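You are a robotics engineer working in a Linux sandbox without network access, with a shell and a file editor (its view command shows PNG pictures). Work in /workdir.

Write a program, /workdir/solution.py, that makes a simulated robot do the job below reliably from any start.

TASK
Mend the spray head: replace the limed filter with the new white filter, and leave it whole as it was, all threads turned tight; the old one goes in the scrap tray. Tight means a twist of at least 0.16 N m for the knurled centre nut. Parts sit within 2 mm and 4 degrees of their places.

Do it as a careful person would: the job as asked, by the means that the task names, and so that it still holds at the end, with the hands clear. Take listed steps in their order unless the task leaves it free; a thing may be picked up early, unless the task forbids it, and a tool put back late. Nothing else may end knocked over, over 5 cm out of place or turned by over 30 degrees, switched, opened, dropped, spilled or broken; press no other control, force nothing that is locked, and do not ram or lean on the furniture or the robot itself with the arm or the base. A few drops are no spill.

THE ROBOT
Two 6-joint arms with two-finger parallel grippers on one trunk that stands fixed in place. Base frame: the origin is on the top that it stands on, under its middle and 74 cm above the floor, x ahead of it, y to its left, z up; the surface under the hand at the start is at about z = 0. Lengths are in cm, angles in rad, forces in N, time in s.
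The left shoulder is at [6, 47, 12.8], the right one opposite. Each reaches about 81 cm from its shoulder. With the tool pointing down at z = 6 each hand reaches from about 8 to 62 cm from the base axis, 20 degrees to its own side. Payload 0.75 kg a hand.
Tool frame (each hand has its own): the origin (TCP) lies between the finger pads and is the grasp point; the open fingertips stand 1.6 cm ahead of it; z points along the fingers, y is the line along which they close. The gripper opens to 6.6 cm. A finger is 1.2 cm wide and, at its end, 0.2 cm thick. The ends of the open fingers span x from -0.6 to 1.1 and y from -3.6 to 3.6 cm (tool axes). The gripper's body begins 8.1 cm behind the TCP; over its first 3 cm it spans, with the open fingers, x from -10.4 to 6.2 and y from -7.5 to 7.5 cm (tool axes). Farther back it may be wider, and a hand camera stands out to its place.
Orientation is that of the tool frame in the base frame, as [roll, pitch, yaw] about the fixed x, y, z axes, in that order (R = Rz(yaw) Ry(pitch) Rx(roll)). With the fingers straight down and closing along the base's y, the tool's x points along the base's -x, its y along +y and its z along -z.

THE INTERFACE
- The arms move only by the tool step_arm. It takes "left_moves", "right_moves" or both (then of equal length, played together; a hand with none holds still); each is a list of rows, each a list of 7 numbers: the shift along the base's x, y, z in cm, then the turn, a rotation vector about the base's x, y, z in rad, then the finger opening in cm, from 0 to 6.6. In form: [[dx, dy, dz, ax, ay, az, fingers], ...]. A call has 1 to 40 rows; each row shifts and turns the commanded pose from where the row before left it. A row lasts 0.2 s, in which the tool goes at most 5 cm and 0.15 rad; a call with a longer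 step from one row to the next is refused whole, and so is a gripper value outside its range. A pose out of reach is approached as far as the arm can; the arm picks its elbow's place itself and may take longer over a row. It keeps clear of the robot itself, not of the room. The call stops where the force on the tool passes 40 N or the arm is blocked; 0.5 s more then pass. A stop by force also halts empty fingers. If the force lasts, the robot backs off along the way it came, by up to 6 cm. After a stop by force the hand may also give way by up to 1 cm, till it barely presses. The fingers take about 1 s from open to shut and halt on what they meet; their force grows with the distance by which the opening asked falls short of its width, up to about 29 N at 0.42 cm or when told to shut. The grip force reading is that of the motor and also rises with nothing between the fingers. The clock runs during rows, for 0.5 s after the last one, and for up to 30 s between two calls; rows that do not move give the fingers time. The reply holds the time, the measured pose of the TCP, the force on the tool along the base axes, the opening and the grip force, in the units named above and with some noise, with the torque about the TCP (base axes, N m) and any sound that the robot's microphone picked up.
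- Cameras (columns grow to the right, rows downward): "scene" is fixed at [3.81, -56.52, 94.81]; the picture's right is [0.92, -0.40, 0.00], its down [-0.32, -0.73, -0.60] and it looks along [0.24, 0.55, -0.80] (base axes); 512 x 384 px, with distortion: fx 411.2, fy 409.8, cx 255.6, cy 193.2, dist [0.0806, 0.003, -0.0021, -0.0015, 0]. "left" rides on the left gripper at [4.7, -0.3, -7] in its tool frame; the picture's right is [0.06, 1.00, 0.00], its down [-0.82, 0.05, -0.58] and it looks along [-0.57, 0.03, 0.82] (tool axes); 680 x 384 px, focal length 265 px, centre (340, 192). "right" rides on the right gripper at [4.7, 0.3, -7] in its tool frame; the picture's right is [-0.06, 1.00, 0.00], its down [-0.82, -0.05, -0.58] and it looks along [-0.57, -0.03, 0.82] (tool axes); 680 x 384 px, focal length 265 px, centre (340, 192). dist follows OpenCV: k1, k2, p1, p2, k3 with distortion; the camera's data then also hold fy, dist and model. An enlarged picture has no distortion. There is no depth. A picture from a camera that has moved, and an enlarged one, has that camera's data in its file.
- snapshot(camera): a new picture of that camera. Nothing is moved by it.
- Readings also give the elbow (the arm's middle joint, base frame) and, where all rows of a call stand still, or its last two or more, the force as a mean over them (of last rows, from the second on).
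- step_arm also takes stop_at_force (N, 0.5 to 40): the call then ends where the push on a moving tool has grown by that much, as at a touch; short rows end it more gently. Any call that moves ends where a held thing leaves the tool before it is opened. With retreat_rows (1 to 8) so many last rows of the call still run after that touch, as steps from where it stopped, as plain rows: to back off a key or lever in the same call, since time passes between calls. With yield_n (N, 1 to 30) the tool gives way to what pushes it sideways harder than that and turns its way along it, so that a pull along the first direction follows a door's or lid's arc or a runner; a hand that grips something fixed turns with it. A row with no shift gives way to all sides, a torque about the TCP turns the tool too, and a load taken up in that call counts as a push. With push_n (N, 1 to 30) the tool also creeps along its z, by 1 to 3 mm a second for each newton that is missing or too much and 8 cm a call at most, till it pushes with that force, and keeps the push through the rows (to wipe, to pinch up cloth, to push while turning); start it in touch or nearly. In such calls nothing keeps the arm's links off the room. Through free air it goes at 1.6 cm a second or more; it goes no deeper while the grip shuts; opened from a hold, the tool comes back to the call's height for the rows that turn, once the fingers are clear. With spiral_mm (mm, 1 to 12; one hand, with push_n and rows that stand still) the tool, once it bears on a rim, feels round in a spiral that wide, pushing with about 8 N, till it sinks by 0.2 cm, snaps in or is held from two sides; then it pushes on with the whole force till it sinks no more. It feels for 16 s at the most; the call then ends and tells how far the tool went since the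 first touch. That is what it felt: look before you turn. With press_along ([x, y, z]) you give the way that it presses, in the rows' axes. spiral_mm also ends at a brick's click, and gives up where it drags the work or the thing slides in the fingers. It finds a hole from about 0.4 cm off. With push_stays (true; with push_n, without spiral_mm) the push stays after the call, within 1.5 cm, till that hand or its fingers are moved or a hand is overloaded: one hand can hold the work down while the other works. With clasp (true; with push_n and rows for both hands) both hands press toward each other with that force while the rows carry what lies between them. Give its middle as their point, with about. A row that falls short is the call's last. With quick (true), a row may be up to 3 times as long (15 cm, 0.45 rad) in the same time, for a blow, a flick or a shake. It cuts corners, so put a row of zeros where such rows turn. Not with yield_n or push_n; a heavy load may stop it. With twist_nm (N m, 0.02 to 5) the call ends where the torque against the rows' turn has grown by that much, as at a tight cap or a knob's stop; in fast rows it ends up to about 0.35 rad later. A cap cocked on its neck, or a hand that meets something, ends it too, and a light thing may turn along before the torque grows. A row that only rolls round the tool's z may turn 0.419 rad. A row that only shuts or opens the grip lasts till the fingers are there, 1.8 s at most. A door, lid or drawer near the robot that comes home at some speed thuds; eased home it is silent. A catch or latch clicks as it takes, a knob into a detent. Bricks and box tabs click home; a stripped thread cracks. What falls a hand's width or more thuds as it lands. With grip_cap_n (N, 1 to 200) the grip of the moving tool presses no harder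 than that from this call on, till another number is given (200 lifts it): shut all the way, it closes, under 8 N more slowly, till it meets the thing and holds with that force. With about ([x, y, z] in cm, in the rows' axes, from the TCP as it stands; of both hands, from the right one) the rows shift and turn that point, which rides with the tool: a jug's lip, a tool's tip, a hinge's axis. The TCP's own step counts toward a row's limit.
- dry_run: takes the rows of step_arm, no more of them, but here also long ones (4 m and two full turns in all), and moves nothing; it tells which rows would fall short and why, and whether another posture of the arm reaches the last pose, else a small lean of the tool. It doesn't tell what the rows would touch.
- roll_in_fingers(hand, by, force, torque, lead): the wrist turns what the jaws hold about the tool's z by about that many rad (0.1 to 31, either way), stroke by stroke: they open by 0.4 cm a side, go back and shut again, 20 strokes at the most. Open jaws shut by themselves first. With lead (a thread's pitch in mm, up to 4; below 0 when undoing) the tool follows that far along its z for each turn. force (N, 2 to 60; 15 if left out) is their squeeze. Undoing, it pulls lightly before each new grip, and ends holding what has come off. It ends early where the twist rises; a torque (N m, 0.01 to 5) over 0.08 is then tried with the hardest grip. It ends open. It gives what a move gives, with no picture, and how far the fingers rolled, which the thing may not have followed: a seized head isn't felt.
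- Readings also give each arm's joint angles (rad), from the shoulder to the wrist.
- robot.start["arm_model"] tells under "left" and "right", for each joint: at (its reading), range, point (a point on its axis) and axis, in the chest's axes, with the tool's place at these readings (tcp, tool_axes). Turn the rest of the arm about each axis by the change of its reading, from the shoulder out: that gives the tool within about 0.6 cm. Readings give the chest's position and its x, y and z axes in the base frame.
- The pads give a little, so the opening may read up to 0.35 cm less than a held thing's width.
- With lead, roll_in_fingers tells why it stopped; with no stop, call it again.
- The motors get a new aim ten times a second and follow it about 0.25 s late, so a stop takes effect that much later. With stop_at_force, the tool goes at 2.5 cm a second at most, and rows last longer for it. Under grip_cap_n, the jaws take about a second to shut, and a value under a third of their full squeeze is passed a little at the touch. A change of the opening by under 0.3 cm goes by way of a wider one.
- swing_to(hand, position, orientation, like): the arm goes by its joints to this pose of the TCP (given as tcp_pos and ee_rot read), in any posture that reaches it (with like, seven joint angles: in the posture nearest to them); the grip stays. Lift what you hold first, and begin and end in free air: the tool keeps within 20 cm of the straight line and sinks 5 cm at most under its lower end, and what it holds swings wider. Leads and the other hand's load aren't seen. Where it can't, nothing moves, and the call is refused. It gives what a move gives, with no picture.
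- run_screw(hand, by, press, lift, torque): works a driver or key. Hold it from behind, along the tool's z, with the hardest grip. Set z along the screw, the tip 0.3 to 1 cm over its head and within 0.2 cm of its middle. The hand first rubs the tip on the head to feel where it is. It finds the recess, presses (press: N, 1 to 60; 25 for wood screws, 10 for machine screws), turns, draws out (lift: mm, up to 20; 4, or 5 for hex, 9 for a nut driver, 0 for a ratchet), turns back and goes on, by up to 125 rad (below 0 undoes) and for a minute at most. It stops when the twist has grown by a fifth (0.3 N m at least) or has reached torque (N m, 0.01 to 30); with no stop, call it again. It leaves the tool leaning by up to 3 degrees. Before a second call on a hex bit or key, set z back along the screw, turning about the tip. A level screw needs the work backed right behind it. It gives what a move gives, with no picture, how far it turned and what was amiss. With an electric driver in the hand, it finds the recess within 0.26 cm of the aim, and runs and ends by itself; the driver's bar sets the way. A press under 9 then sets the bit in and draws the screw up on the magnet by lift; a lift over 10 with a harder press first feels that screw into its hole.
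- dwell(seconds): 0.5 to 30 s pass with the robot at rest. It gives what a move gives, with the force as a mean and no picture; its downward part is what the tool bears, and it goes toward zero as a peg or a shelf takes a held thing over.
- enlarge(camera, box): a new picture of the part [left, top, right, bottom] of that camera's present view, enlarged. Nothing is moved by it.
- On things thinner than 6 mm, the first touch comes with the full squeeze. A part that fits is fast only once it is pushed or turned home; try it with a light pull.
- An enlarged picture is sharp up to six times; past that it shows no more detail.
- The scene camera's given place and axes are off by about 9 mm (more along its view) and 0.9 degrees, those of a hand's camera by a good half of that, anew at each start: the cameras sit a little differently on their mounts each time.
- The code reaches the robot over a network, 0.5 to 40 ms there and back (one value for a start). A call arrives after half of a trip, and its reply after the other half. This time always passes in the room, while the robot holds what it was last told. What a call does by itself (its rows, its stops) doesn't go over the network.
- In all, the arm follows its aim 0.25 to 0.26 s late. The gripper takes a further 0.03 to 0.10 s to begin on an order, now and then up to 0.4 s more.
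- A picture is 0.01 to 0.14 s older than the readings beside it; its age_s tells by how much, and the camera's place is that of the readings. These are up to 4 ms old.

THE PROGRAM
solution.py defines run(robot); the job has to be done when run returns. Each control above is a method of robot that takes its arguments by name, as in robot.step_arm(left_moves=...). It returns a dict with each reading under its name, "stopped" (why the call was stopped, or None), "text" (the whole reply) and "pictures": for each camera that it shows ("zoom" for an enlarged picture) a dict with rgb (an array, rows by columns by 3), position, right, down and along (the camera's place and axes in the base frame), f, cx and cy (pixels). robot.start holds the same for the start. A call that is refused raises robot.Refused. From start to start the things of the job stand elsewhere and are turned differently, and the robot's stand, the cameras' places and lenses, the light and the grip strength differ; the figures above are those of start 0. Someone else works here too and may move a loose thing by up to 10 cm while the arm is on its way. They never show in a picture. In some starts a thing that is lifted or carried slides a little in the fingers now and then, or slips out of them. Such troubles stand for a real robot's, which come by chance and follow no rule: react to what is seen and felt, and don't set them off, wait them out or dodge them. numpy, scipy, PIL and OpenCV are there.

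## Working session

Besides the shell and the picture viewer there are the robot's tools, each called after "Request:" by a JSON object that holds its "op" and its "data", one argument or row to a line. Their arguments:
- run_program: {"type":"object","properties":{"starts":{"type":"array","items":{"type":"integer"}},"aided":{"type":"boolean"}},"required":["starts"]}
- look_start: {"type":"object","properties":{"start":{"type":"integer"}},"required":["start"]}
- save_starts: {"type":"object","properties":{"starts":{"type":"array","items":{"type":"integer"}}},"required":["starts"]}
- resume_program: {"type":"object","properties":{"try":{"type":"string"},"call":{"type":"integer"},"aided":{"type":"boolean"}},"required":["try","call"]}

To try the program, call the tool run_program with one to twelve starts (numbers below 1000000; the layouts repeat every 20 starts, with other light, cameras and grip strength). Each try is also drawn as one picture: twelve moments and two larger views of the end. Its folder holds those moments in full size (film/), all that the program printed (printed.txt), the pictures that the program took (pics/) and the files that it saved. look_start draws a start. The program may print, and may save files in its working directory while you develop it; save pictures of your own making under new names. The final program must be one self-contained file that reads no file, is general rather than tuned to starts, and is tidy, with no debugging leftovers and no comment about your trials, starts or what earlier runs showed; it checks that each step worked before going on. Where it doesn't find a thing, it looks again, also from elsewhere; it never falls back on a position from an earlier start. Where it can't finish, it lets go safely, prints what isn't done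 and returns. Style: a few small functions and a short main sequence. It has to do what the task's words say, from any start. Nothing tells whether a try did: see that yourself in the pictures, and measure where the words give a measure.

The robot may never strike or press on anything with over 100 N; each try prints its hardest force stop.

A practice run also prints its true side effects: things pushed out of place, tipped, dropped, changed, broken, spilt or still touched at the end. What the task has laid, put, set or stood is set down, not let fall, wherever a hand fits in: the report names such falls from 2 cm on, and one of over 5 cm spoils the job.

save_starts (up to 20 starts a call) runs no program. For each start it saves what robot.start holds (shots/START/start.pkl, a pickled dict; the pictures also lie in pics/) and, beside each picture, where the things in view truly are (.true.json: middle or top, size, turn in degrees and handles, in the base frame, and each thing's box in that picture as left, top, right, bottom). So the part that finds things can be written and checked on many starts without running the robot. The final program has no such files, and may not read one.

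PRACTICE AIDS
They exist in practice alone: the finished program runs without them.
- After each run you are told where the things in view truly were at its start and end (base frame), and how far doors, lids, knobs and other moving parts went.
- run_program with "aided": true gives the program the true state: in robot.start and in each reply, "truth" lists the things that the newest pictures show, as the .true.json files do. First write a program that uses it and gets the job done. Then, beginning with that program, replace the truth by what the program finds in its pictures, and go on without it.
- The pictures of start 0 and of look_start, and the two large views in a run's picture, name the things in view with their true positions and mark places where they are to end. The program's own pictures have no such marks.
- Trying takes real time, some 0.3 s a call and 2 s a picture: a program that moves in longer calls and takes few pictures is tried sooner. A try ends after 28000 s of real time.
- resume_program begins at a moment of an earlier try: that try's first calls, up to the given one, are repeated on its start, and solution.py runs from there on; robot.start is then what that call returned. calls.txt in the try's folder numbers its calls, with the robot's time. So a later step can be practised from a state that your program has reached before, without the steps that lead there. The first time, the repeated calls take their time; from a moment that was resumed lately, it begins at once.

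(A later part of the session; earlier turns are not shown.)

```bash
cd /workdir; cat src/d_bench.py
```

```text
# ---------------------------------------------------------------- the bench

class Part:
    """A ring-shaped part. seat is the height of its foot in the head, grip that of the TCP over its foot."""

    def __init__(self, name, colour, radius, bore, height, seat=0.0, grip=0.0):
        self.name, self.colour, self.radius, self.bore = name, colour, radius, bore
        self.height, self.seat, self.grip = height, seat, grip
        self.flank = TAN if colour is TAN else GREY
        self.outline = np.vstack([circle(radius)] + [circle(bore, count=24)] * (bore > 0))
        self.least_share = 0.55
        self.face = circle((radius + bore) / 2, count=12)[:, :3]
        self.foot, self.bias = None, np.zeros(3)
        self.lying, self.yaw, self.tried_yaws = False, 0.0, []
        self.turned, self.face_up = 0.0, True

    @property
    def top(self):
        return self.foot + UP * self.height

    def opening(self, spare):
        return min(2 * self.radius + spare, WIDE_OPEN)

    def note_turn(self, view, middle):
        """A plain ring does not show how it is turned."""


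class Rose(Part):
    first_phase = 0.0

    def note_turn(self, view, middle):
        """Tell from its ring of twelve nozzles how far it is turned in the fingers, against when it was first held."""
        spokes = circle(1, count=360)[:, :3]
        bright = view.colours(middle + np.multiply.outer((2.25, 2.33, 2.41), spokes))[..., 0]
        phase = np.nansum(bright * (spokes @ [1, 1j, 0]) ** 12)
        self.first_phase = self.first_phase or phase
        self.turned = np.angle(phase * np.conj(self.first_phase)) / 12
        self.face_up = abs(phase) >= 0.2 * abs(self.first_phase)


class Nut(Part):
    """slack is the angle by which it is unscrewed; twist is the most that it was done up with since."""

    slack = twist = 0.0

    @property
    def level(self):
        """The height of its foot on the thread."""
        return self.seat + RISE_PER_RAD * np.clip(self.slack, 2, THREAD)


def gripper_points(opening):
    """Points on the underside of the gripper, in the tool's frame."""
    fingers = [(np.clip(x, -2.5, 2.5), side * (opening / 2 + y), FINGER_TIP - h)
               for h in (0, 0.6, 1.2, 1.8, 2.4, 3, 4, 5, 6, 7.5) for side in (-1, 1)
               for x in (-0.3 - 0.22 * h, FINGER_X, 0.85 + 0.25 * h) for y in (0, 0.25 + 0.39 * h)]
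    rail = grid((0, 0, -8.1), (2.3, 7.5, 0), (2.3, 1.5, 1))
    housing = grid((-6.4, 0, -9.0), (4, 2.5, 0), (2, 1.25, 1))
    camera = grid((4.7, 0, -7.0), (1.5, 1.3, 0), (1.5, 1.3, 1))
    return np.vstack([fingers, rail, housing, camera])


class Bench:
    """Where things are, and where the hands and the parts have room."""

    # The vice's base, tabs, jaws, spindle and handle: x and y range from the head's axis, and height.
    VICE = [(-3.5, 3.5, -5, 5, 1.5), (-1.1, 1.1, -7.3, 7.3, 0.8), (-3, 3, -2.6, 2.6, 4.6),
            (3, 5.9, -0.5, 0.5, 3.9), (5.2, 5.75, -3.1, 3.1, 3.6)]
    SCREWS = np.array([(0, -6.19, 0.8), (0, 6.19, 0.8)])

    def __init__(self, robot):
        self.robot = robot
        self.arms = [Arm(robot, 'left'), Arm(robot, 'right')]
        self.nut = Nut('nut', GREY, 1.31, 0.425, 1.4, 11.8, 1.95)
        self.rose = Rose('rose', DARK_GREY, 2.68, 0.55, 1.4, 10.4, 2.3)
        self.shell = Part('shell', GREY, 2.65, 2.36, 3.0, 7.8, 2.7)
        self.old = Part('limed filter', TAN, 1.63, 0.535, 2.5, 7.8, 2.75)
        self.new = Part('new filter', CYAN, 1.63, 0.535, 2.5, 7.8, 2.75)
        self.new.bias = self.old.bias
        self.parts = [self.nut, self.rose, self.shell, self.old, self.new]
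        self.crown = Part('spray head', GREY, 1.31, 0.425, 1.4, 11.8)
        self.crown.outline = np.vstack([self.nut.outline, circle(self.rose.radius, -1.4)])
        self.crown.least_share = 0.4
        self.head = self.tray = self.leaflet = self.overview = None
        self.blocked_spots = []
        picture = robot.start['pictures']['scene']
        self.scene = View(picture, np.array(picture['position']), axes_of(picture))

    @property
    def main(self):
        """The arm that works on the head."""
        return self.arms[0]

    def look(self, centre, radius):
        return self.scene.enlarged(self.robot, 'scene', centre, radius)

    def clear_for(self, arm):
        """Park the other arm."""
        for other in self.arms:
            if other is not arm and abs(other.tcp[1] - other.shoulder[1]) > 5:
                other.park()

    def arm_for(self, place):
        nearer = min(self.arms, key=lambda arm: apart(arm.shoulder, place))
        return self.main if apart(self.main.shoulder, place) < 56 else nearer

    def others(self, part):
        return [other for other in self.parts if other is not part and other.foot is not None]

    def in_reach(self, place):
        """Whether a hand gets to a place without going behind the post, near the wall or across the leaflet."""
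        way = np.linspace(self.head, place, 12) + UP * 14
        return (13 < apart(self.arm_for(place).shoulder, place) < 58 and -2 < place[0] < self.head[0] + 22
                and self.before_leaflet(way).min() > 0)

    def hover(self, place, z=CARRY, yaw=0):
        """Bring a hand over a place, or as near as the post allows, and return its arm."""
        arm = self.arm_for(place)
        self.clear_for(arm)
        arm.opening = WIDE_OPEN
        arm.travel(at(place * max(1, 11 / np.hypot(*place[:2])), z), yaw)
        return arm

    def views(self, around):
        """One view after the other: from the scene camera, then from the hands over all the bench."""
        for centre, radius in ((MIDDLE, 40), (at(around, 0), 16)):
            self.clear_for(None)
            yield self.look(centre, radius)
        stations = [np.array([x, y, 0]) for y in (-38, -22, -6, 6, 22, 38) for x in (12, 22, 32)]
        for station in sorted(stations, key=lambda place: apart(place, around)):
            for yaw in (0, self.arm_for(station).heading(station)):
                yield self.hover(station, SURVEY, yaw).look(station, 100)

    def unexplained(self, view, part, points):
        """Which points are seen neither against another round thing nor against the leaflet with its drawings."""
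        rounds = [other.top for other in self.others(part)]
        free = np.all([apart(view.pixels(points), view.pixels(middle)) > 1.3 * view.scale(middle)
                       for middle in (*rounds, self.head + UP * 8, *(self.head + self.SCREWS))], 0)
        for share in np.linspace(0, 0.7, 15):
            free &= self.before_leaflet(points + share * (view.position - points)) > 0
        return free

    def before_leaflet(self, points):
        if self.leaflet is None:
            return np.full(points.shape[:-1], np.inf)
        x, y, z = np.moveaxis((points - self.leaflet[0]) @ self.leaflet[1], -1, 0)
        return np.max([z / LEAFLET_SLOPE - x - 0.7, np.abs(y) - LEAFLET_HALF - 2, z - 27.5], 0)

    def on_head(self, part):
        return apart(part.foot, self.head) < 1 and part.foot[2] > 5

    def room(self, points, but=None):
        """For each point, the room between it and all things but one."""
        def over(aside, top):
            return np.maximum(aside, z - top)

        x, y, z = np.moveaxis(points - self.head, -1, 0)
        gaps = [over(np.max([x0 - x, x - x1, y0 - y, y - y1], 0), top) for x0, x1, y0, y1, top in self.VICE]
        rounds = [(self.head, 2.8, 8.3), (self.head, 1.3, STUD_TOP), ((0, 0), 5.2, 11), ((0, 0), 3.2, 100)]
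        rounds += [(part.foot, part.radius, part.top[2]) for part in self.others(but)]
        rounds += [(spot, 3, 3) for spot in self.blocked_spots]
        gaps += [over(apart(points, centre) - radius, top) for centre, radius, top in rounds]
        if self.tray is not None:
            gaps.append(over(np.abs(apart(points, self.tray) - 6.3) - 1.5, 3.3))
        return np.min([*gaps, self.before_leaflet(points)], 0)

    def best_yaw(self, arm, part, place, opening):
        """The yaw that leaves most room to the gripper holding a part at this place, and that room."""
        yaws = np.array([yaw for yaw in np.arange(-31, 32) * 0.1 if arm.turns_to(place, yaw)])
        points = gripper_points(opening) - [FINGER_X, 0, 0]
        room = self.room(place + np.array([points @ down(yaw).T for yaw in yaws]), part).min(1)
        for yaw in part.tried_yaws:
            room -= 2 * (np.abs(yaws - yaw) < 0.45)
        as_set_down = (np.abs(yaws - part.yaw) < 0.05) & (room > 0.8)
        best = np.argmax(np.minimum(room, 2.5) - 0.08 * np.abs(yaws) + as_set_down)
        return yaws[best], room[best]

    def plan_grip(self, arm, part):
        """The yaw, the opening and the TCP's height over the part's foot for taking it."""
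        plans = []
        for spare, grip in ((1.6, part.grip), (0.8, part.grip), (0.8, part.height + 0.9)):
            opening = part.opening(spare)
            yaw, room = self.best_yaw(arm, part, part.foot + UP * grip, opening)
            if self.on_head(part) or room > 0.6:
                return 0.0 if self.on_head(part) else yaw, opening, grip
            plans.append((room, yaw, opening, grip))
        return max(plans)[1:]

    def way_out(self, part):
        """The sideways shift that frees a part from what overhangs it."""
        shifts = np.vstack([np.zeros(3), circle(1.5, count=12)[:, :3]])
        room = self.room(part.foot + shifts[:, None] + circle(part.radius, 0.5)[:, :3], part).min(1)
        return shifts[0] if room[0] > 0.5 or self.on_head(part) else shifts[room.argmax()]

    def spots(self, arms, reach):
        spots = BENCH[::3, ::3].reshape(-1, 3)
        for arm in arms:
            spots = spots[(apart(spots, arm.shoulder) > 25) & (apart(spots, arm.shoulder) < reach)]
        return spots[(spots[:, 0] > 8) & (apart(spots, self.tray) > 8)]

    def tilted_room(self, part, place, yaw, tilt):
        return self.room(place + (gripper_points(part.opening(1.4)) - PINCH) @ down(yaw, tilt).T, part).min()

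    def turning_place(self, arm, part):
        """A place and a yaw with room to tilt the gripper both ways; aslant to the arm, to keep its wrist bent."""
        def merit(pose):
            room = min(self.tilted_room(part, pose[0] + UP, pose[1], tilt) for tilt in (TILT_BACK, TILT_AHEAD))
            return min(room, 3.5) - 0.05 * apart(pose[0], self.head)

        swings = (-1.5, -0.8, 0.8, 1.5)
        return max(((spot, arm.heading(spot) + swing) for spot in self.spots([arm], 45) for swing in swings), key=merit)

    def free_spot(self, part, arms):
        """A place near the head where these arms can set the part down and take it up again."""
        spots = self.spots(arms, 53)
        ring = circle(part.radius, 0.5, 12)[:, :3]
        points = gripper_points(part.opening(1.6)) - [0, 0, part.grip]
        room = np.max([self.room(spots[:, None] + points @ down(yaw).T, part).min(1) - 0.2 * abs(yaw)
                       for yaw in np.arange(-3, 4) * 0.8], 0)
        room = np.minimum(room, self.room(spots[:, None] + ring, part).min(1) - 1)
        score = np.minimum(room, 3.5) - 0.06 * apart(spots, self.head)
        score += 0.5 * coloured(self.overview.colours(spots[:, None] + 1.5 * ring * [1, 1, 0]), WOOD).mean(1)
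        if len(arms) == 1:
            score -= 1.5 * np.all([apart(spots, arm.shoulder) < 59 for arm in self.arms], 0)
        if room[score.argmax()] < 0.3:
            raise Stuck(f'there is no room to set the {part.name} down')
        return spots[score.argmax()]
```

```bash
cd /workdir; ls runs | tail -5; d=$(ls -d runs/050*257* runs/050/*257* 2>/dev/null | head -1); echo $d; ls $d; cat $d/printed.txt; sed -n 235,275p $d/calls.txt | cut -c1-260; cat dev/build.sh; ls dev
```

```text
050_start263
050_start264
050_start265
050_start266
050_start267
runs/050_start257
calls.txt
film
film.png
pics
printed.txt
solution.py
Trouble: the left arm was stopped on its way.
Trouble: the new filter is not where it was.
The spray head is mended; the wrist read a twist of 0.32 N m on the nut.
235 290.5 s swing_to
236 291.2 s step_arm
237 293.6 s step_arm
238 293.6 s enlarge
239 295.0 s step_arm
240 295.8 s step_arm
241 296.5 s step_arm
242 297.2 s step_arm
243 297.9 s step_arm
244 298.7 s step_arm
245 300.4 s step_arm
246 301.4 s step_arm
247 302.3 s step_arm
248 303.2 s step_arm
249 304.1 s step_arm
250 304.2 s enlarge
251 323.6 s step_arm
252 323.6 s enlarge
253 325.2 s step_arm
254 326.9 s step_arm
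255 328.0 s step_arm
256 328.8 s swing_to
257 329.5 s swing_to
258 332.0 s step_arm
259 332.0 s enlarge
260 333.8 s step_arm
261 334.9 s step_arm
262 335.9 s step_arm
263 336.8 s step_arm
264 337.7 s step_arm
265 338.7 s step_arm
266 339.6 s step_arm
267 340.5 s step_arm
268 341.9 s step_arm
269 343.6 s step_arm
270 344.4 s swing_to
271 345.3 s step_arm
272 346.0 s swing_to
273 347.3 s step_arm
274 347.4 s enlarge
275 348.8 s step_arm
#!/bin/bash
cd /workdir; cat src/*.py > solution.py
[ "$1" = final ] || cat dev/hooks.py >> solution.py
[ -n "$2" ] && cat "$2" >> solution.py
python3 -c "exec(open('solution.py').read())" && rm -f log.txt; wc -l solution.py
ba.py
build.sh
cal.pkl
e1.py
e10.py
e11.py
e12.py
e13.py
e2.py
e3.py
e4.py
e5.py
e6.py
e7.py
e8.py
e9.py
hooks.py
last_dev.py
lay.py
lib0.py
lib1.py
m2.py
mont.py
pnp.py
sub.py
t_blue.py
t_cal.py
t_col.py
t_err.py
t_fing.py
t_fric.py
t_grip.py
t_hand.py
t_hyst.py
t_leaf.py
t_lying.py
t_neutral.py
t_nut.py
t_pat.py
t_pat2.py
t_pat3.py
t_patch.py
t_rad.py
t_rad2.py
t_s2.py
t_scene.py
t_sign.py
t_spin.py
t_tight.py
t_tone.py
t_tone2.py
t_vice.py
t_yaw.py
vt.py
x1.py
x_drop.py
x_leaf.py
x_lie.py
x_rose.py
x_rose2.py
x_tip.py
```

```bash
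cd /workdir; cat dev/hooks.py; cat dev/sub.py; ls runs/050_start257/pics | sed -n 1,400p | tr '\n' ' '
```

```text
# ================= DEV HOOKS
import sys as _sys, time as _time, pickle as _pickle, functools as _ft, traceback as _tb
from PIL import Image as _Image
np.set_printoptions(precision=2, suppress=True, linewidth=200, legacy='1.25')
_S = dict(t=0.0, n=0, calls=0, truth={}, depth=0, view=None)
_LOG = open('log.txt', 'w', buffering=1)
def _log(*a, show=False):
    s = f"{_S['t']:6.1f} #{_S['calls']:<4d}" + '  ' * _S['depth'] + ' '.join(str(x) for x in a)
    _LOG.write(s + '\n')
    if show: _print(s)
_print = print
def print(*a): _log('PRINT', *a, show=True)
_NAMES = {'nut': 'knurled centre nut', 'spray head': 'knurled centre nut', 'rose': 'spray rose', 'shell': 'chrome shell', 'limed filter': 'limed filter', 'new filter': 'white filter'}
class _Robot:
    def __init__(s, r): s.r = r; s.start = r.start; s.Refused = r.Refused
    def __getattr__(s, name):
        def call(**kw):
            reply = getattr(s.r, name)(**kw); _S['calls'] += 1
            _S['t'] = reply.get('time_s', _S['t'])
            if reply.get('truth') and name in ('enlarge', 'snapshot'):
                _S['truth'] = {t['name']: t for t in reply['truth'] if 'centre' in t}
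                for k, t in _S['truth'].items():
                    o = _S.setdefault('seen', {}).get(k); _S['seen'][k] = t
                    if o and (np.linalg.norm(np.subtract(o['centre'], t['centre'])) > 0.5 or abs(o.get('tilt', 0) - t.get('tilt', 0)) > 3 or (k in ('spray rose', 'chrome shell') and abs(o.get('yaw', 0) - t.get('yaw', 0)) > 0.9)): _log('TRUTH', k, o['centre'], '->', t['centre'], 'tilt', t.get('tilt'), 'yaw', t.get('yaw'))
            if reply.get('stopped'): _log('STOPPED', reply['stopped'], show='torque grew' not in reply['stopped'] and 'it sank and' not in reply['stopped'])
            for l in str(reply.get('text', '')).splitlines():
                if 'sound' in l.lower() or 'heard' in l.lower(): _log('SOUND', l[:200], show=True)
            return reply
        return call
def _tr(part):
    t = _S['truth'].get(_NAMES.get(part.name))
    return t and (np.array(t['centre']) + UP * part.height / 2, t.get('tilt'), t.get('yaw'))
def _save(view, tag, outline=None):
    _S['n'] += 1; name = f"v{_S['n']:03d}_{tag.replace(' ', '_')}"
    im = view.rgb.copy()
    if outline is not None:
        for u, v in view.pixels(outline[:, :3]):
            if abs(u) < 5000 and abs(v) < 5000: cv2.circle(im, (int(u * 16), int(v * 16)), 18, (255, 0, 0), -1, cv2.LINE_AA, 4)
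    _Image.fromarray(im).save(name + '.jpg', quality=88)
    return name
_fit_outline = fit_outline
def fit_outline(*a, **k):
    r = _fit_outline(*a, **k)
    if not _S.get('share') or r[2] > _S['share']: _S['share'] = r[2]; _S['fit'] = r
    return r
_find_face = find_face
def find_face(view, part, guess, reach, lean=0.02, allowed=None, any_colour=False):
    _S['share'] = _S['fit'] = None; t = _time.process_time()
    r = _find_face(view, part, guess, reach, lean, allowed, any_colour); f = _S['fit']
    name = _save(view, part.name, f and placed(part.outline, f[0], f[1]))
    _pickle.dump(dict(rgb=cv2.imencode('.png', view.rgb)[1], position=view.position, axes=view.axes, f=view.f, middle=view.middle, part=part.name, guess=guess, reach=reach, lean=lean, found=r, truth=_S['truth']), open(name + '.pkl', 'wb'))
    tr = _tr(part)
    _log('face' + ' ANY' * any_colour, name, 'None' if r is None else r[0], 'share', _S['share'] and round(_S['share'], 2), 'lean', r and np.degrees(r[1][:2, 2]).round(1), 'off guess', r and r[0] - guess, 'err', tr and r and r[0] - tr[0], 'tilt', tr and tr[1], 'cpu', round(_time.process_time() - t, 1))
    return r
_find_lying = find_lying
def find_lying(view, part, guess, reach):
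    _S['share'] = _S['fit'] = None; r = _find_lying(view, part, guess, reach); tr = _S['truth'].get(_NAMES.get(part.name))
    _log('lying', _save(view, 'lying'), r, 'share', _S['share'], tr and (tr['centre'], tr['tilt'], tr['yaw'])); return r
_find_patch = find_patches
def find_patches(view, colour, z, area):
    r = _find_patch(view, colour, z, area); t = _S['truth'].get('scrap tray')
    _log('patch', _save(view, 'patch'), r, t and colour is RED and t['centre']); return r
def _wrap(owner, name, show=False, after=None):
    f = getattr(owner, name) if owner else globals()[name]
    @_ft.wraps(f)
    def g(*a, **k):
        args = [getattr(x, 'name', getattr(x, 'hand', x)) for x in a if not isinstance(x, Bench) and not callable(x) and not (isinstance(x, np.ndarray) and x.ndim > 1) and not isinstance(x, (list, View))]
        if not after: _log('>', name, *args, show=show)
        _S['depth'] += 1
        try: r = f(*a, **k)
        except Stuck as e: _log('!', name, e); raise
        finally: _S['depth'] -= 1
        if after: _log(name, *args, after(r, *a, **k), show=show)
        return r
    setattr(owner, name, g) if owner else globals().__setitem__(name, g)
def _state(r, s, *a, **k): return f'-> {r} tcp {s.tcp} tilt {np.degrees(s.axes[:2, 2]).round(1)} Fz {s.lift} Tz {s.twist} gap {s.gap} q6 {s.angles[5]:.2f}'
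_wrap(Arm, 'move', after=lambda r, s, place, axes, *a, **k: f'{"creep" if k.get("creep") else ""} err {s.tcp - s.nearest(place)} rot {np.degrees(turn_between(axes, s.axes)).round(1)} Fz {s.lift} gap {s.gap}')
for _n in ('spin', 'grip', 'open', 'lower', 'feel_in', 'comes_off'): _wrap(Arm, _n, after=_state)
_wrap(Arm, 'calibrate', False, lambda r, s, S: f'{r} n {len(S)} offsets {np.degrees(s.offsets)} rise {s.rise:.2f} lens {s.lens}')
_wrap(Arm, 'find_lens', after=lambda r, s: f'{r} {s.lens} share {_S["share"]:.2f}')
for _n in ('plan_grip', 'best_yaw', 'free_spot', 'way_out', 'turning_place'): _wrap(Bench, _n, after=lambda r, *a: r)
_wrap(None, 'find_leaflet', after=lambda r, *a: r and (r[0], r[1][:, 0]))
_wrap(None, 'upright', after=lambda r, *a: r and f'{a[0].held.name} tilt {np.degrees(r[0][:2, 2]).round(1)} foot in tool {-r[1] @ r[0]} bias {a[0].held.bias} foot {a[0].tcp - r[1]} Fz {a[0].lift}')
for _n in ('pick', 'set_down', 'slide_on', 'calibrate', 'tighten', 'quarter_turn'): _wrap(None, _n)
for _n in ('survey', 'undo', 'set_aside', 'scrap', 'fit', 'do_up', 'locate', 'find_tray', 'let_go'): _wrap(None, _n)
_send = Arm.send; _J = []
def _send2(s, rows, **k):
    before = s.angles
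    try: return _send(s, rows, **k)
    finally: _J.append((s.hand, before, s.chain.solve(*s.aim, s.angles), s.angles, s.lift, s.held and s.held.name, len(rows), s.tcp, s.sag.copy()))
Arm.send = _send2
_run = run
def run(robot):
    try: _run(_Robot(robot))
    except Exception: _log(_tb.format_exc()[-300:] if not isinstance(_sys.exc_info()[1], Stuck) else 'FAILED ' + str(_sys.exc_info()[1]), show=True)
    _pickle.dump(_J, open('J.pk', 'wb'))
    _log('END cpu', round(_time.process_time()), show=True)
def sub(f,a,b):
    s=open(f).read(); assert s.count(a)==1,(f,a,s.count(a)); open(f,'w').write(s.replace(a,b))
A,V,C,D,J=[f'/workdir/src/{n}.py' for n in ('a_base','b_vision','c_arm','d_bench','e_job')]; H='/workdir/dev/hooks.py'
000_left.json 000_left.png 000_right.json 000_right.png 000_scene.json 000_scene.png 004_zoom.json 004_zoom.png 006_zoom.json 006_zoom.png 007_zoom.json 007_zoom.png 008_zoom.json 008_zoom.png 009_zoom.json 009_zoom.png 012_zoom.json 012_zoom.png 014_zoom.json 014_zoom.png 017_zoom.json 017_zoom.png 019_zoom.json 019_zoom.png 022_zoom.json 022_zoom.png 024_zoom.json 024_zoom.png 037_zoom.json 037_zoom.png 093_zoom.json 093_zoom.png 109_zoom.json 109_zoom.png 117_zoom.json 117_zoom.png 123_zoom.json 123_zoom.png 138_zoom.json 138_zoom.png 147_zoom.json 147_zoom.png 153_zoom.json 153_zoom.png 169_zoom.json 169_zoom.png 176_zoom.json 176_zoom.png 182_zoom.json 182_zoom.png 184_zoom.json 184_zoom.png 198_zoom.json 198_zoom.png 199_zoom.json 199_zoom.png 203_zoom.json 203_zoom.png 205_zoom.json 205_zoom.png 207_zoom.json 207_zoom.png 209_zoom.json 209_zoom.png 212_zoom.json 212_zoom.png 218_zoom.json 218_zoom.png 220_zoom.json 220_zoom.png 233_zoom.json 233_zoom.png 250_zoom.json 250_zoom.png 253_zoom.json 253_zoom.png 255_zoom.json 255_zoom.png 273_zoom.json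 273_zoom.png 286_zoom.json 286_zoom.png 289_zoom.json 289_zoom.png 296_zoom.json 296_zoom.png 312_zoom.json 312_zoom.png 314_zoom.json 314_zoom.png 316_zoom.json 316_zoom.png 319_zoom.json 319_zoom.png 321_zoom.json 321_zoom.png 331_zoom.json 331_zoom.png 334_zoom.json 334_zoom.png 338_zoom.json 338_zoom.png 341_zoom.json 341_zoom.png 343_zoom.json 343_zoom.png 357_zoom.json 357_zoom.png 376_zoom.json 376_zoom.png 380_zoom.json 380_zoom.png 385_zoom.json 385_zoom.png 388_zoom.json 388_zoom.png 390_zoom.json 390_zoom.png 404_zoom.json 404_zoom.png 422_zoom.json 422_zoom.png 427_zoom.json 427_zoom.png 432_zoom.json 432_zoom.png 435_zoom.json 435_zoom.png 437_zoom.json 437_zoom.png 449_zoom.json 449_zoom.png 464_zoom.json 464_zoom.png 468_zoom.json 468_zoom.png 473_zoom.json 473_zoom.png 476_zoom.json 476_zoom.png 478_zoom.json 478_zoom.png 491_zoom.json 491_zoom.png 497_zoom.json 497_zoom.png 555_zoom.json 555_zoom.png 557_zoom.json 557_zoom.png 558_zoom.json 558_zoom.png 
```

```bash
cd /workdir; cat src/b_vision.py
```

```text
# ---------------------------------------------------------------- pictures

class View:
    """A picture and the pose of its camera."""

    def __init__(self, picture, position, axes):
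        self.rgb, self.position, self.axes = picture['rgb'], position, axes
        self.f, self.middle = picture['f'], np.array([picture['cx'], picture['cy']]) - 0.5
        self.barrel = picture['dist'][0] if 'dist' in picture else 0.0

    @cached_property
    def tone(self):
        """Brightness, blueness and greenness, against those of the table."""
        red, green, blue = cv2.split(np.log(cv2.GaussianBlur(self.rgb.astype(np.float32), (0, 0), 0.9) + 12))
        tone = cv2.merge([(red + green + blue) / 3, blue - red, 2 * (green - red)])
        some = tone[::4, ::4].reshape(-1, 3)
        wood = some[(some[:, 0] > 4.4) & (some[:, 1] < -0.36) & (some[:, 2] > -0.9)]
        return tone - (np.median(wood, 0) if len(wood) else np.float32([4.9, -0.6, -0.45]))

    def enlarged(self, robot, camera, centre, radius):
        """A new picture from this pose that shows a ball round centre as large as it fits."""
        size = np.array(self.rgb.shape[1::-1])
        half = size / 2 * np.clip(2 * radius * self.scale(centre) / size[1], 1 / 6, 1)
        middle = np.clip(self.pixels(centre), half, size - half)
        box = [round(edge) for edge in (*(middle - half), *(middle + half))]
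        return View(robot.enlarge(camera=camera, box=box)['pictures']['zoom'], self.position, self.axes)

    def pixels(self, points):
        local = (points - self.position) @ self.axes
        flat = local[..., :2] / np.maximum(local[..., 2:], 0.1)
        if self.barrel:
            flat = flat * (1 + self.barrel * np.minimum((flat ** 2).sum(-1, keepdims=True), 1))
        return flat * self.f + self.middle

    def scale(self, points):
        """Pixels per cm at these points."""
        return self.f / np.maximum((points - self.position) @ self.axes[:, 2], 0.1)

    def sample(self, pixels):
        """Colours at pixels of shape (rows, columns, 2); NaN off the picture."""
        return np.concatenate([
            cv2.remap(self.tone, chunk.astype(np.float32), None, cv2.INTER_LINEAR, borderValue=(np.nan,) * 3)
            for chunk in np.array_split(pixels, 1 + len(pixels) // 30000)])

    def colours(self, points):
        return self.sample(self.pixels(points))


def axes_of(picture):
    return np.stack([picture['right'], picture['down'], picture['along']], 1)


def coloured(colours, limits):
    return ((colours > limits[0]) & (colours < limits[1])).all(-1)


def circle(radius, z=0.0, count=48):
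    """An outline: rows of a point and the direction of the edge there."""
    angle = np.linspace(0, 2 * np.pi, count, endpoint=False)
    spoke = np.c_[np.cos(angle), np.sin(angle), 0 * angle]
    return np.hstack([radius * spoke + UP * z, np.cross(UP, spoke)])


def line(start, way, count=12):
    share = np.linspace(0.15, 0.85, count)[:, None]
    return np.hstack([start + share * way, np.tile(way / np.linalg.norm(way), (count, 1))])


def placed(outline, centre, axes=np.eye(3)):
    return np.hstack([outline[:, :3] @ axes.T + centre, outline[:, 3:] @ axes.T])


def across(view, outline):
    """For each point of an outline, the direction across it in the picture."""
    along = view.pixels(outline[:, :3] + 0.01 * outline[:, 3:]) - view.pixels(outline[:, :3])
    return along[:, ::-1] * [1, -1] / np.linalg.norm(along, axis=1, keepdims=True)


def contrast(a, b):
    """Hue counts most: chrome sides mirror the table, and only top faces differ from it in hue."""
    return np.nan_to_num(np.linalg.norm((a - b) * [0.5, 1, 1], axis=-1))


def best_places(view, outline, centres, width, count):
    """Of many places for an outline, some distinct ones that put most of it on edges."""
    scores = []
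    for chunk in np.array_split(centres, 1 + len(centres) // 2000):
        pixels = view.pixels(chunk[:, None] + outline[:, :3])
        aside = across(view, placed(outline, chunk[0])) * max(1.5, width * view.scale(chunk[0]))
        scores.append(np.tanh(contrast(view.sample(pixels + aside), view.sample(pixels - aside)) / 0.25).mean(1))
    centres = centres[np.argsort(-np.concatenate(scores))]
    for _ in range(count):
        if len(centres):
            yield centres[0]
            centres = centres[np.linalg.norm(centres - centres[0], axis=1) > 3 * width]


class Edges:
    """The picture's strongest edge beside each point of an outline."""

    def __init__(self, view, outline, reach):
        pixels = view.pixels(outline[:, :3])
        self.across, self.scale = across(view, outline), view.scale(outline[:, :3])
        offsets = np.linspace(-1, 1, 29) * np.maximum(reach * self.scale, 2.5)[:, None]
        track = pixels[:, None] + offsets[..., None] * self.across[:, None]
        step = contrast(view.sample(track + self.across[:, None]), view.sample(track - self.across[:, None]))
        best = (step * np.exp(-np.linspace(-1, 1, 29) ** 2)).argmax(1, keepdims=True)
        height = np.take_along_axis(step, best, 1)
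        peak = np.maximum(step - height / 2, 0) * (np.abs(offsets - np.take_along_axis(offsets, best, 1)) < 2.5)
        self.found = pixels + self.across * ((peak * offsets).sum(1) / (peak.sum(1) + 1e-9))[:, None]
        self.weight = np.clip(height[:, 0] / 0.05 - 0.5, 0, 1)

    def misses(self, pixels):
        """How far, in cm, these pixels lie off the edges."""
        return ((pixels - self.found) * self.across).sum(1) / self.scale


def fit_outline(view, outline, centre, slack):
    """Shift and turn an outline onto the picture's edges; slack is how free each of the six ways is.

    Returns its centre, its axes and the share of it that lies on edges.
    """
    def pose(change):
        return placed(outline, centre + change[:3], turn(change[3:]))

    def misses(change):
        off = edges.misses(view.pixels(pose(change)[:, :3])) / np.maximum(0.02, 0.5 / edges.scale)
        return np.r_[edges.weight * off / (1 + off ** 2) ** 0.4, change / slack]

    change = np.zeros(6)
    for reach in (0.2, 0.14, 0.1, 0.08):
        edges = Edges(view, pose(change), reach)
        change = least_squares(misses, change, x_scale=slack, max_nfev=20).x
    near = np.abs(edges.misses(view.pixels(pose(change)[:, :3]))) < np.maximum(0.04, 0.8 / edges.scale)
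    return centre + change[:3], turn(change[3:]), np.mean(near * edges.weight)


def find_face(view, part, guess, reach, lean=0.02, allowed=None, any_colour=False):
    """The middle and the axes of a part's top face within reach (x, y, z) of guess, or None."""
    step = max(0.1, 1 / view.scale(guess), reach[0] / 150)
    centres = grid(guess, reach, (step, step, 0.025 * np.linalg.norm(guess - view.position)))
    if not any_colour:
        centres = centres[coloured(view.colours(centres[:, None] + part.face), part.colour).mean(1) > 0.6]
    if allowed:
        centres = centres[allowed(view, part, centres)]
    if len(centres):
        fits = [fit_outline(view, part.outline, centre, (1, 1, reach[2] / 2 + 0.01, lean, lean, 1e-4))
                for centre in best_places(view, part.outline[::2], centres, 0.8 * step, 4)]
        centre, axes, share = max(fits, key=lambda fit: fit[2])
        if share > (0.75 if any_colour else part.least_share):
            return centre, axes
    return None


def find_near(*search):
    """find_face within a small reach: where glare hides the part's colour, a clear outline will do."""
    return find_face(*search) or find_face(*search, any_colour=True)


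def side_outline(part, yaw, towards):
    """The outline of a part that lies with its axis along yaw, seen from the given direction."""
    axis = turn(UP * yaw)[:, 0]
    side = np.cross(axis, towards) / np.linalg.norm(np.cross(axis, towards))
    rims = np.vstack([circle(part.radius, end * part.height / 2, 32) for end in (-1, 1)])
    flanks = [line(np.array([0, way * part.radius, -part.height / 2]), UP * part.height, 8) for way in (-1, 1)]
    return placed(np.vstack([rims[rims[:, 0] > 0.1], *flanks]), 0, np.c_[np.cross(side, axis), side, axis])


def find_lying(view, part, guess, reach):
    """The middle of a part that lies on its side within reach of guess, and the yaw of its axis; or None."""
    centres, fits = grid(guess, (reach, reach, 0), (0.12, 0.12, 1)), []
    centres = centres[coloured(view.colours(centres[:, None] + UP * part.radius), part.flank)[:, 0]]
    for yaw in np.arange(16) * np.pi / 16 if len(centres) else ():
        outline = side_outline(part, yaw, view.position - guess)
        start, = best_places(view, outline, centres, 0.1, 1)
        centre, axes, share = fit_outline(view, outline, start, (1, 1, 0.2, 1e-4, 1e-4, 0.1))
        fits.append((share, *centre, yaw + yaw_of(-axes)))
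    share, *centre, yaw = max(fits, default=(0, 0))
    return (np.array(centre), yaw) if share > 0.62 else None


def find_patches(view, colour, z, area):
    """The feet of the patches of a colour at height z over the bench whose areas lie in a range, largest first."""
    cells = at(BENCH, z)
    mask = binary_opening(coloured(view.colours(cells), colour), np.ones((2, 2))).astype(np.uint8)
    bridge = 7 if area[0] > 10 else 3
    count, labels = cv2.connectedComponents(cv2.dilate(mask, np.ones((bridge, bridge), np.uint8)))
    patches = sorted((cells[(labels == label) & (mask > 0)] for label in range(count)), key=len, reverse=True)
    return [at(patch.mean(0), 0) for patch in patches if area[0] < len(patch) * CELL ** 2 < area[1]]


def find_leaflet(view):
    """The middle of the leaflet's foot and its axes, x being the way it leans back; None if it isn't seen."""
    def whiteness(points):
        colours = view.colours(feet[:, None] + points @ axes.T)
        return np.mean(1.0 * coloured(colours, WHITE) - coloured(colours, WOOD), 1)

    along = np.linspace(-1, 1, 15) * (LEAFLET_HALF - 1)
    paper = np.array([(0.5, y, 0.5 * LEAFLET_SLOPE) for y in along])
    front = np.array([(-0.8, y, 0) for y in along])
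    ends = np.array([(0.2, y * (LEAFLET_HALF + 1.5), 0) for y in (-1, 1)])
    feet = grid((40, 10, 0), (20, 33, 0), (0.5, 1.5, 1))
    found = []
    for yaw in np.arange(-0.6, 0.61, 0.04):
        axes = turn(UP * yaw)
        score = np.minimum(whiteness(paper), -whiteness(front)) - 0.8 * np.maximum(whiteness(ends), -0.2)
        found.append((score.max(), feet[score.argmax()], axes))
    score, foot, axes = max(found, key=lambda entry: entry[0])
    return (foot, axes) if score > 0.4 else None


def find_fingers(view, opening):
    """How far the fingertips seem shifted in a view that is given in the tool's frame, or None."""
    lines = []
    for side in (-1, 1):
        corner = np.array([FINGER_X + 0.52, side * opening / 2, FINGER_TIP])
        width = np.array([-1.04, 0, 0])
        lines += [line(corner, width), line(corner + width, np.array([-0.35, 0, -2])),
                  line(corner - [0, side * 0.08, 0], np.array([0.44, side * 0.77, -2]))]
    outline = np.vstack(lines)
    guess, = best_places(view, outline[::3], grid((0, 0, 0), (1.5, 1.3, 1.9), (0.11, 0.11, 0.11)), 0.09, 1)
    shift, _, share = fit_outline(view, outline, guess, (1, 1, 1, 0.003, 0.003, 0.003))
    return shift if share > 0.75 else None
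```

```bash
cd /workdir; dev/build.sh dev
```

```text
1404 solution.py
```

Request:
{"op": "run_program", "data": {
  "starts": [257],
  "aided": true
}}

```text
start 257: the program ran to its end; ended at 509 s after 421 calls; force stops 0; side effects: none; picture: runs/051_start257/film.png
truly, at the start (base frame, cm): white filter middle [38.2, -6.7, 1.3], turned -173.0 degrees; chrome shell middle [30.8, 14.0, 9.3], turned -90.0 degrees; spray rose middle [30.8, 14.0, 11.1], turned -90.0 degrees; knurled centre nut middle [30.8, 14.0, 12.5], turned -90.0 degrees; scrap tray top [21.3, 3.0, 0.4], turned 105.0 degrees; leaflet middle [52.1, 17.6, 13.3], turned -92.0 degrees; scrap tray middle [21.3, 3.0, 1.5], turned 105.0 degrees
truly, at the end (base frame, cm): white filter middle [30.7, 14.0, 9.1], turned -149.0 degrees; chrome shell middle [30.8, 13.9, 9.3], turned -91.0 degrees; spray rose middle [30.9, 14.0, 11.1], turned -92.0 degrees; knurled centre nut middle [30.8, 14.0, 12.5], turned -6.0 degrees; limed filter middle [20.9, 2.7, 1.7], turned -90.0 degrees; scrap tray top [21.3, 3.0, 0.4], turned 105.0 degrees; leaflet middle [52.1, 17.6, 13.3], turned -92.0 degrees
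 509.1 #421 PRINT The spray head is mended; the wrist read a twist of 0.30 N m on the nut.
 509.1 #421 END cpu 43
```

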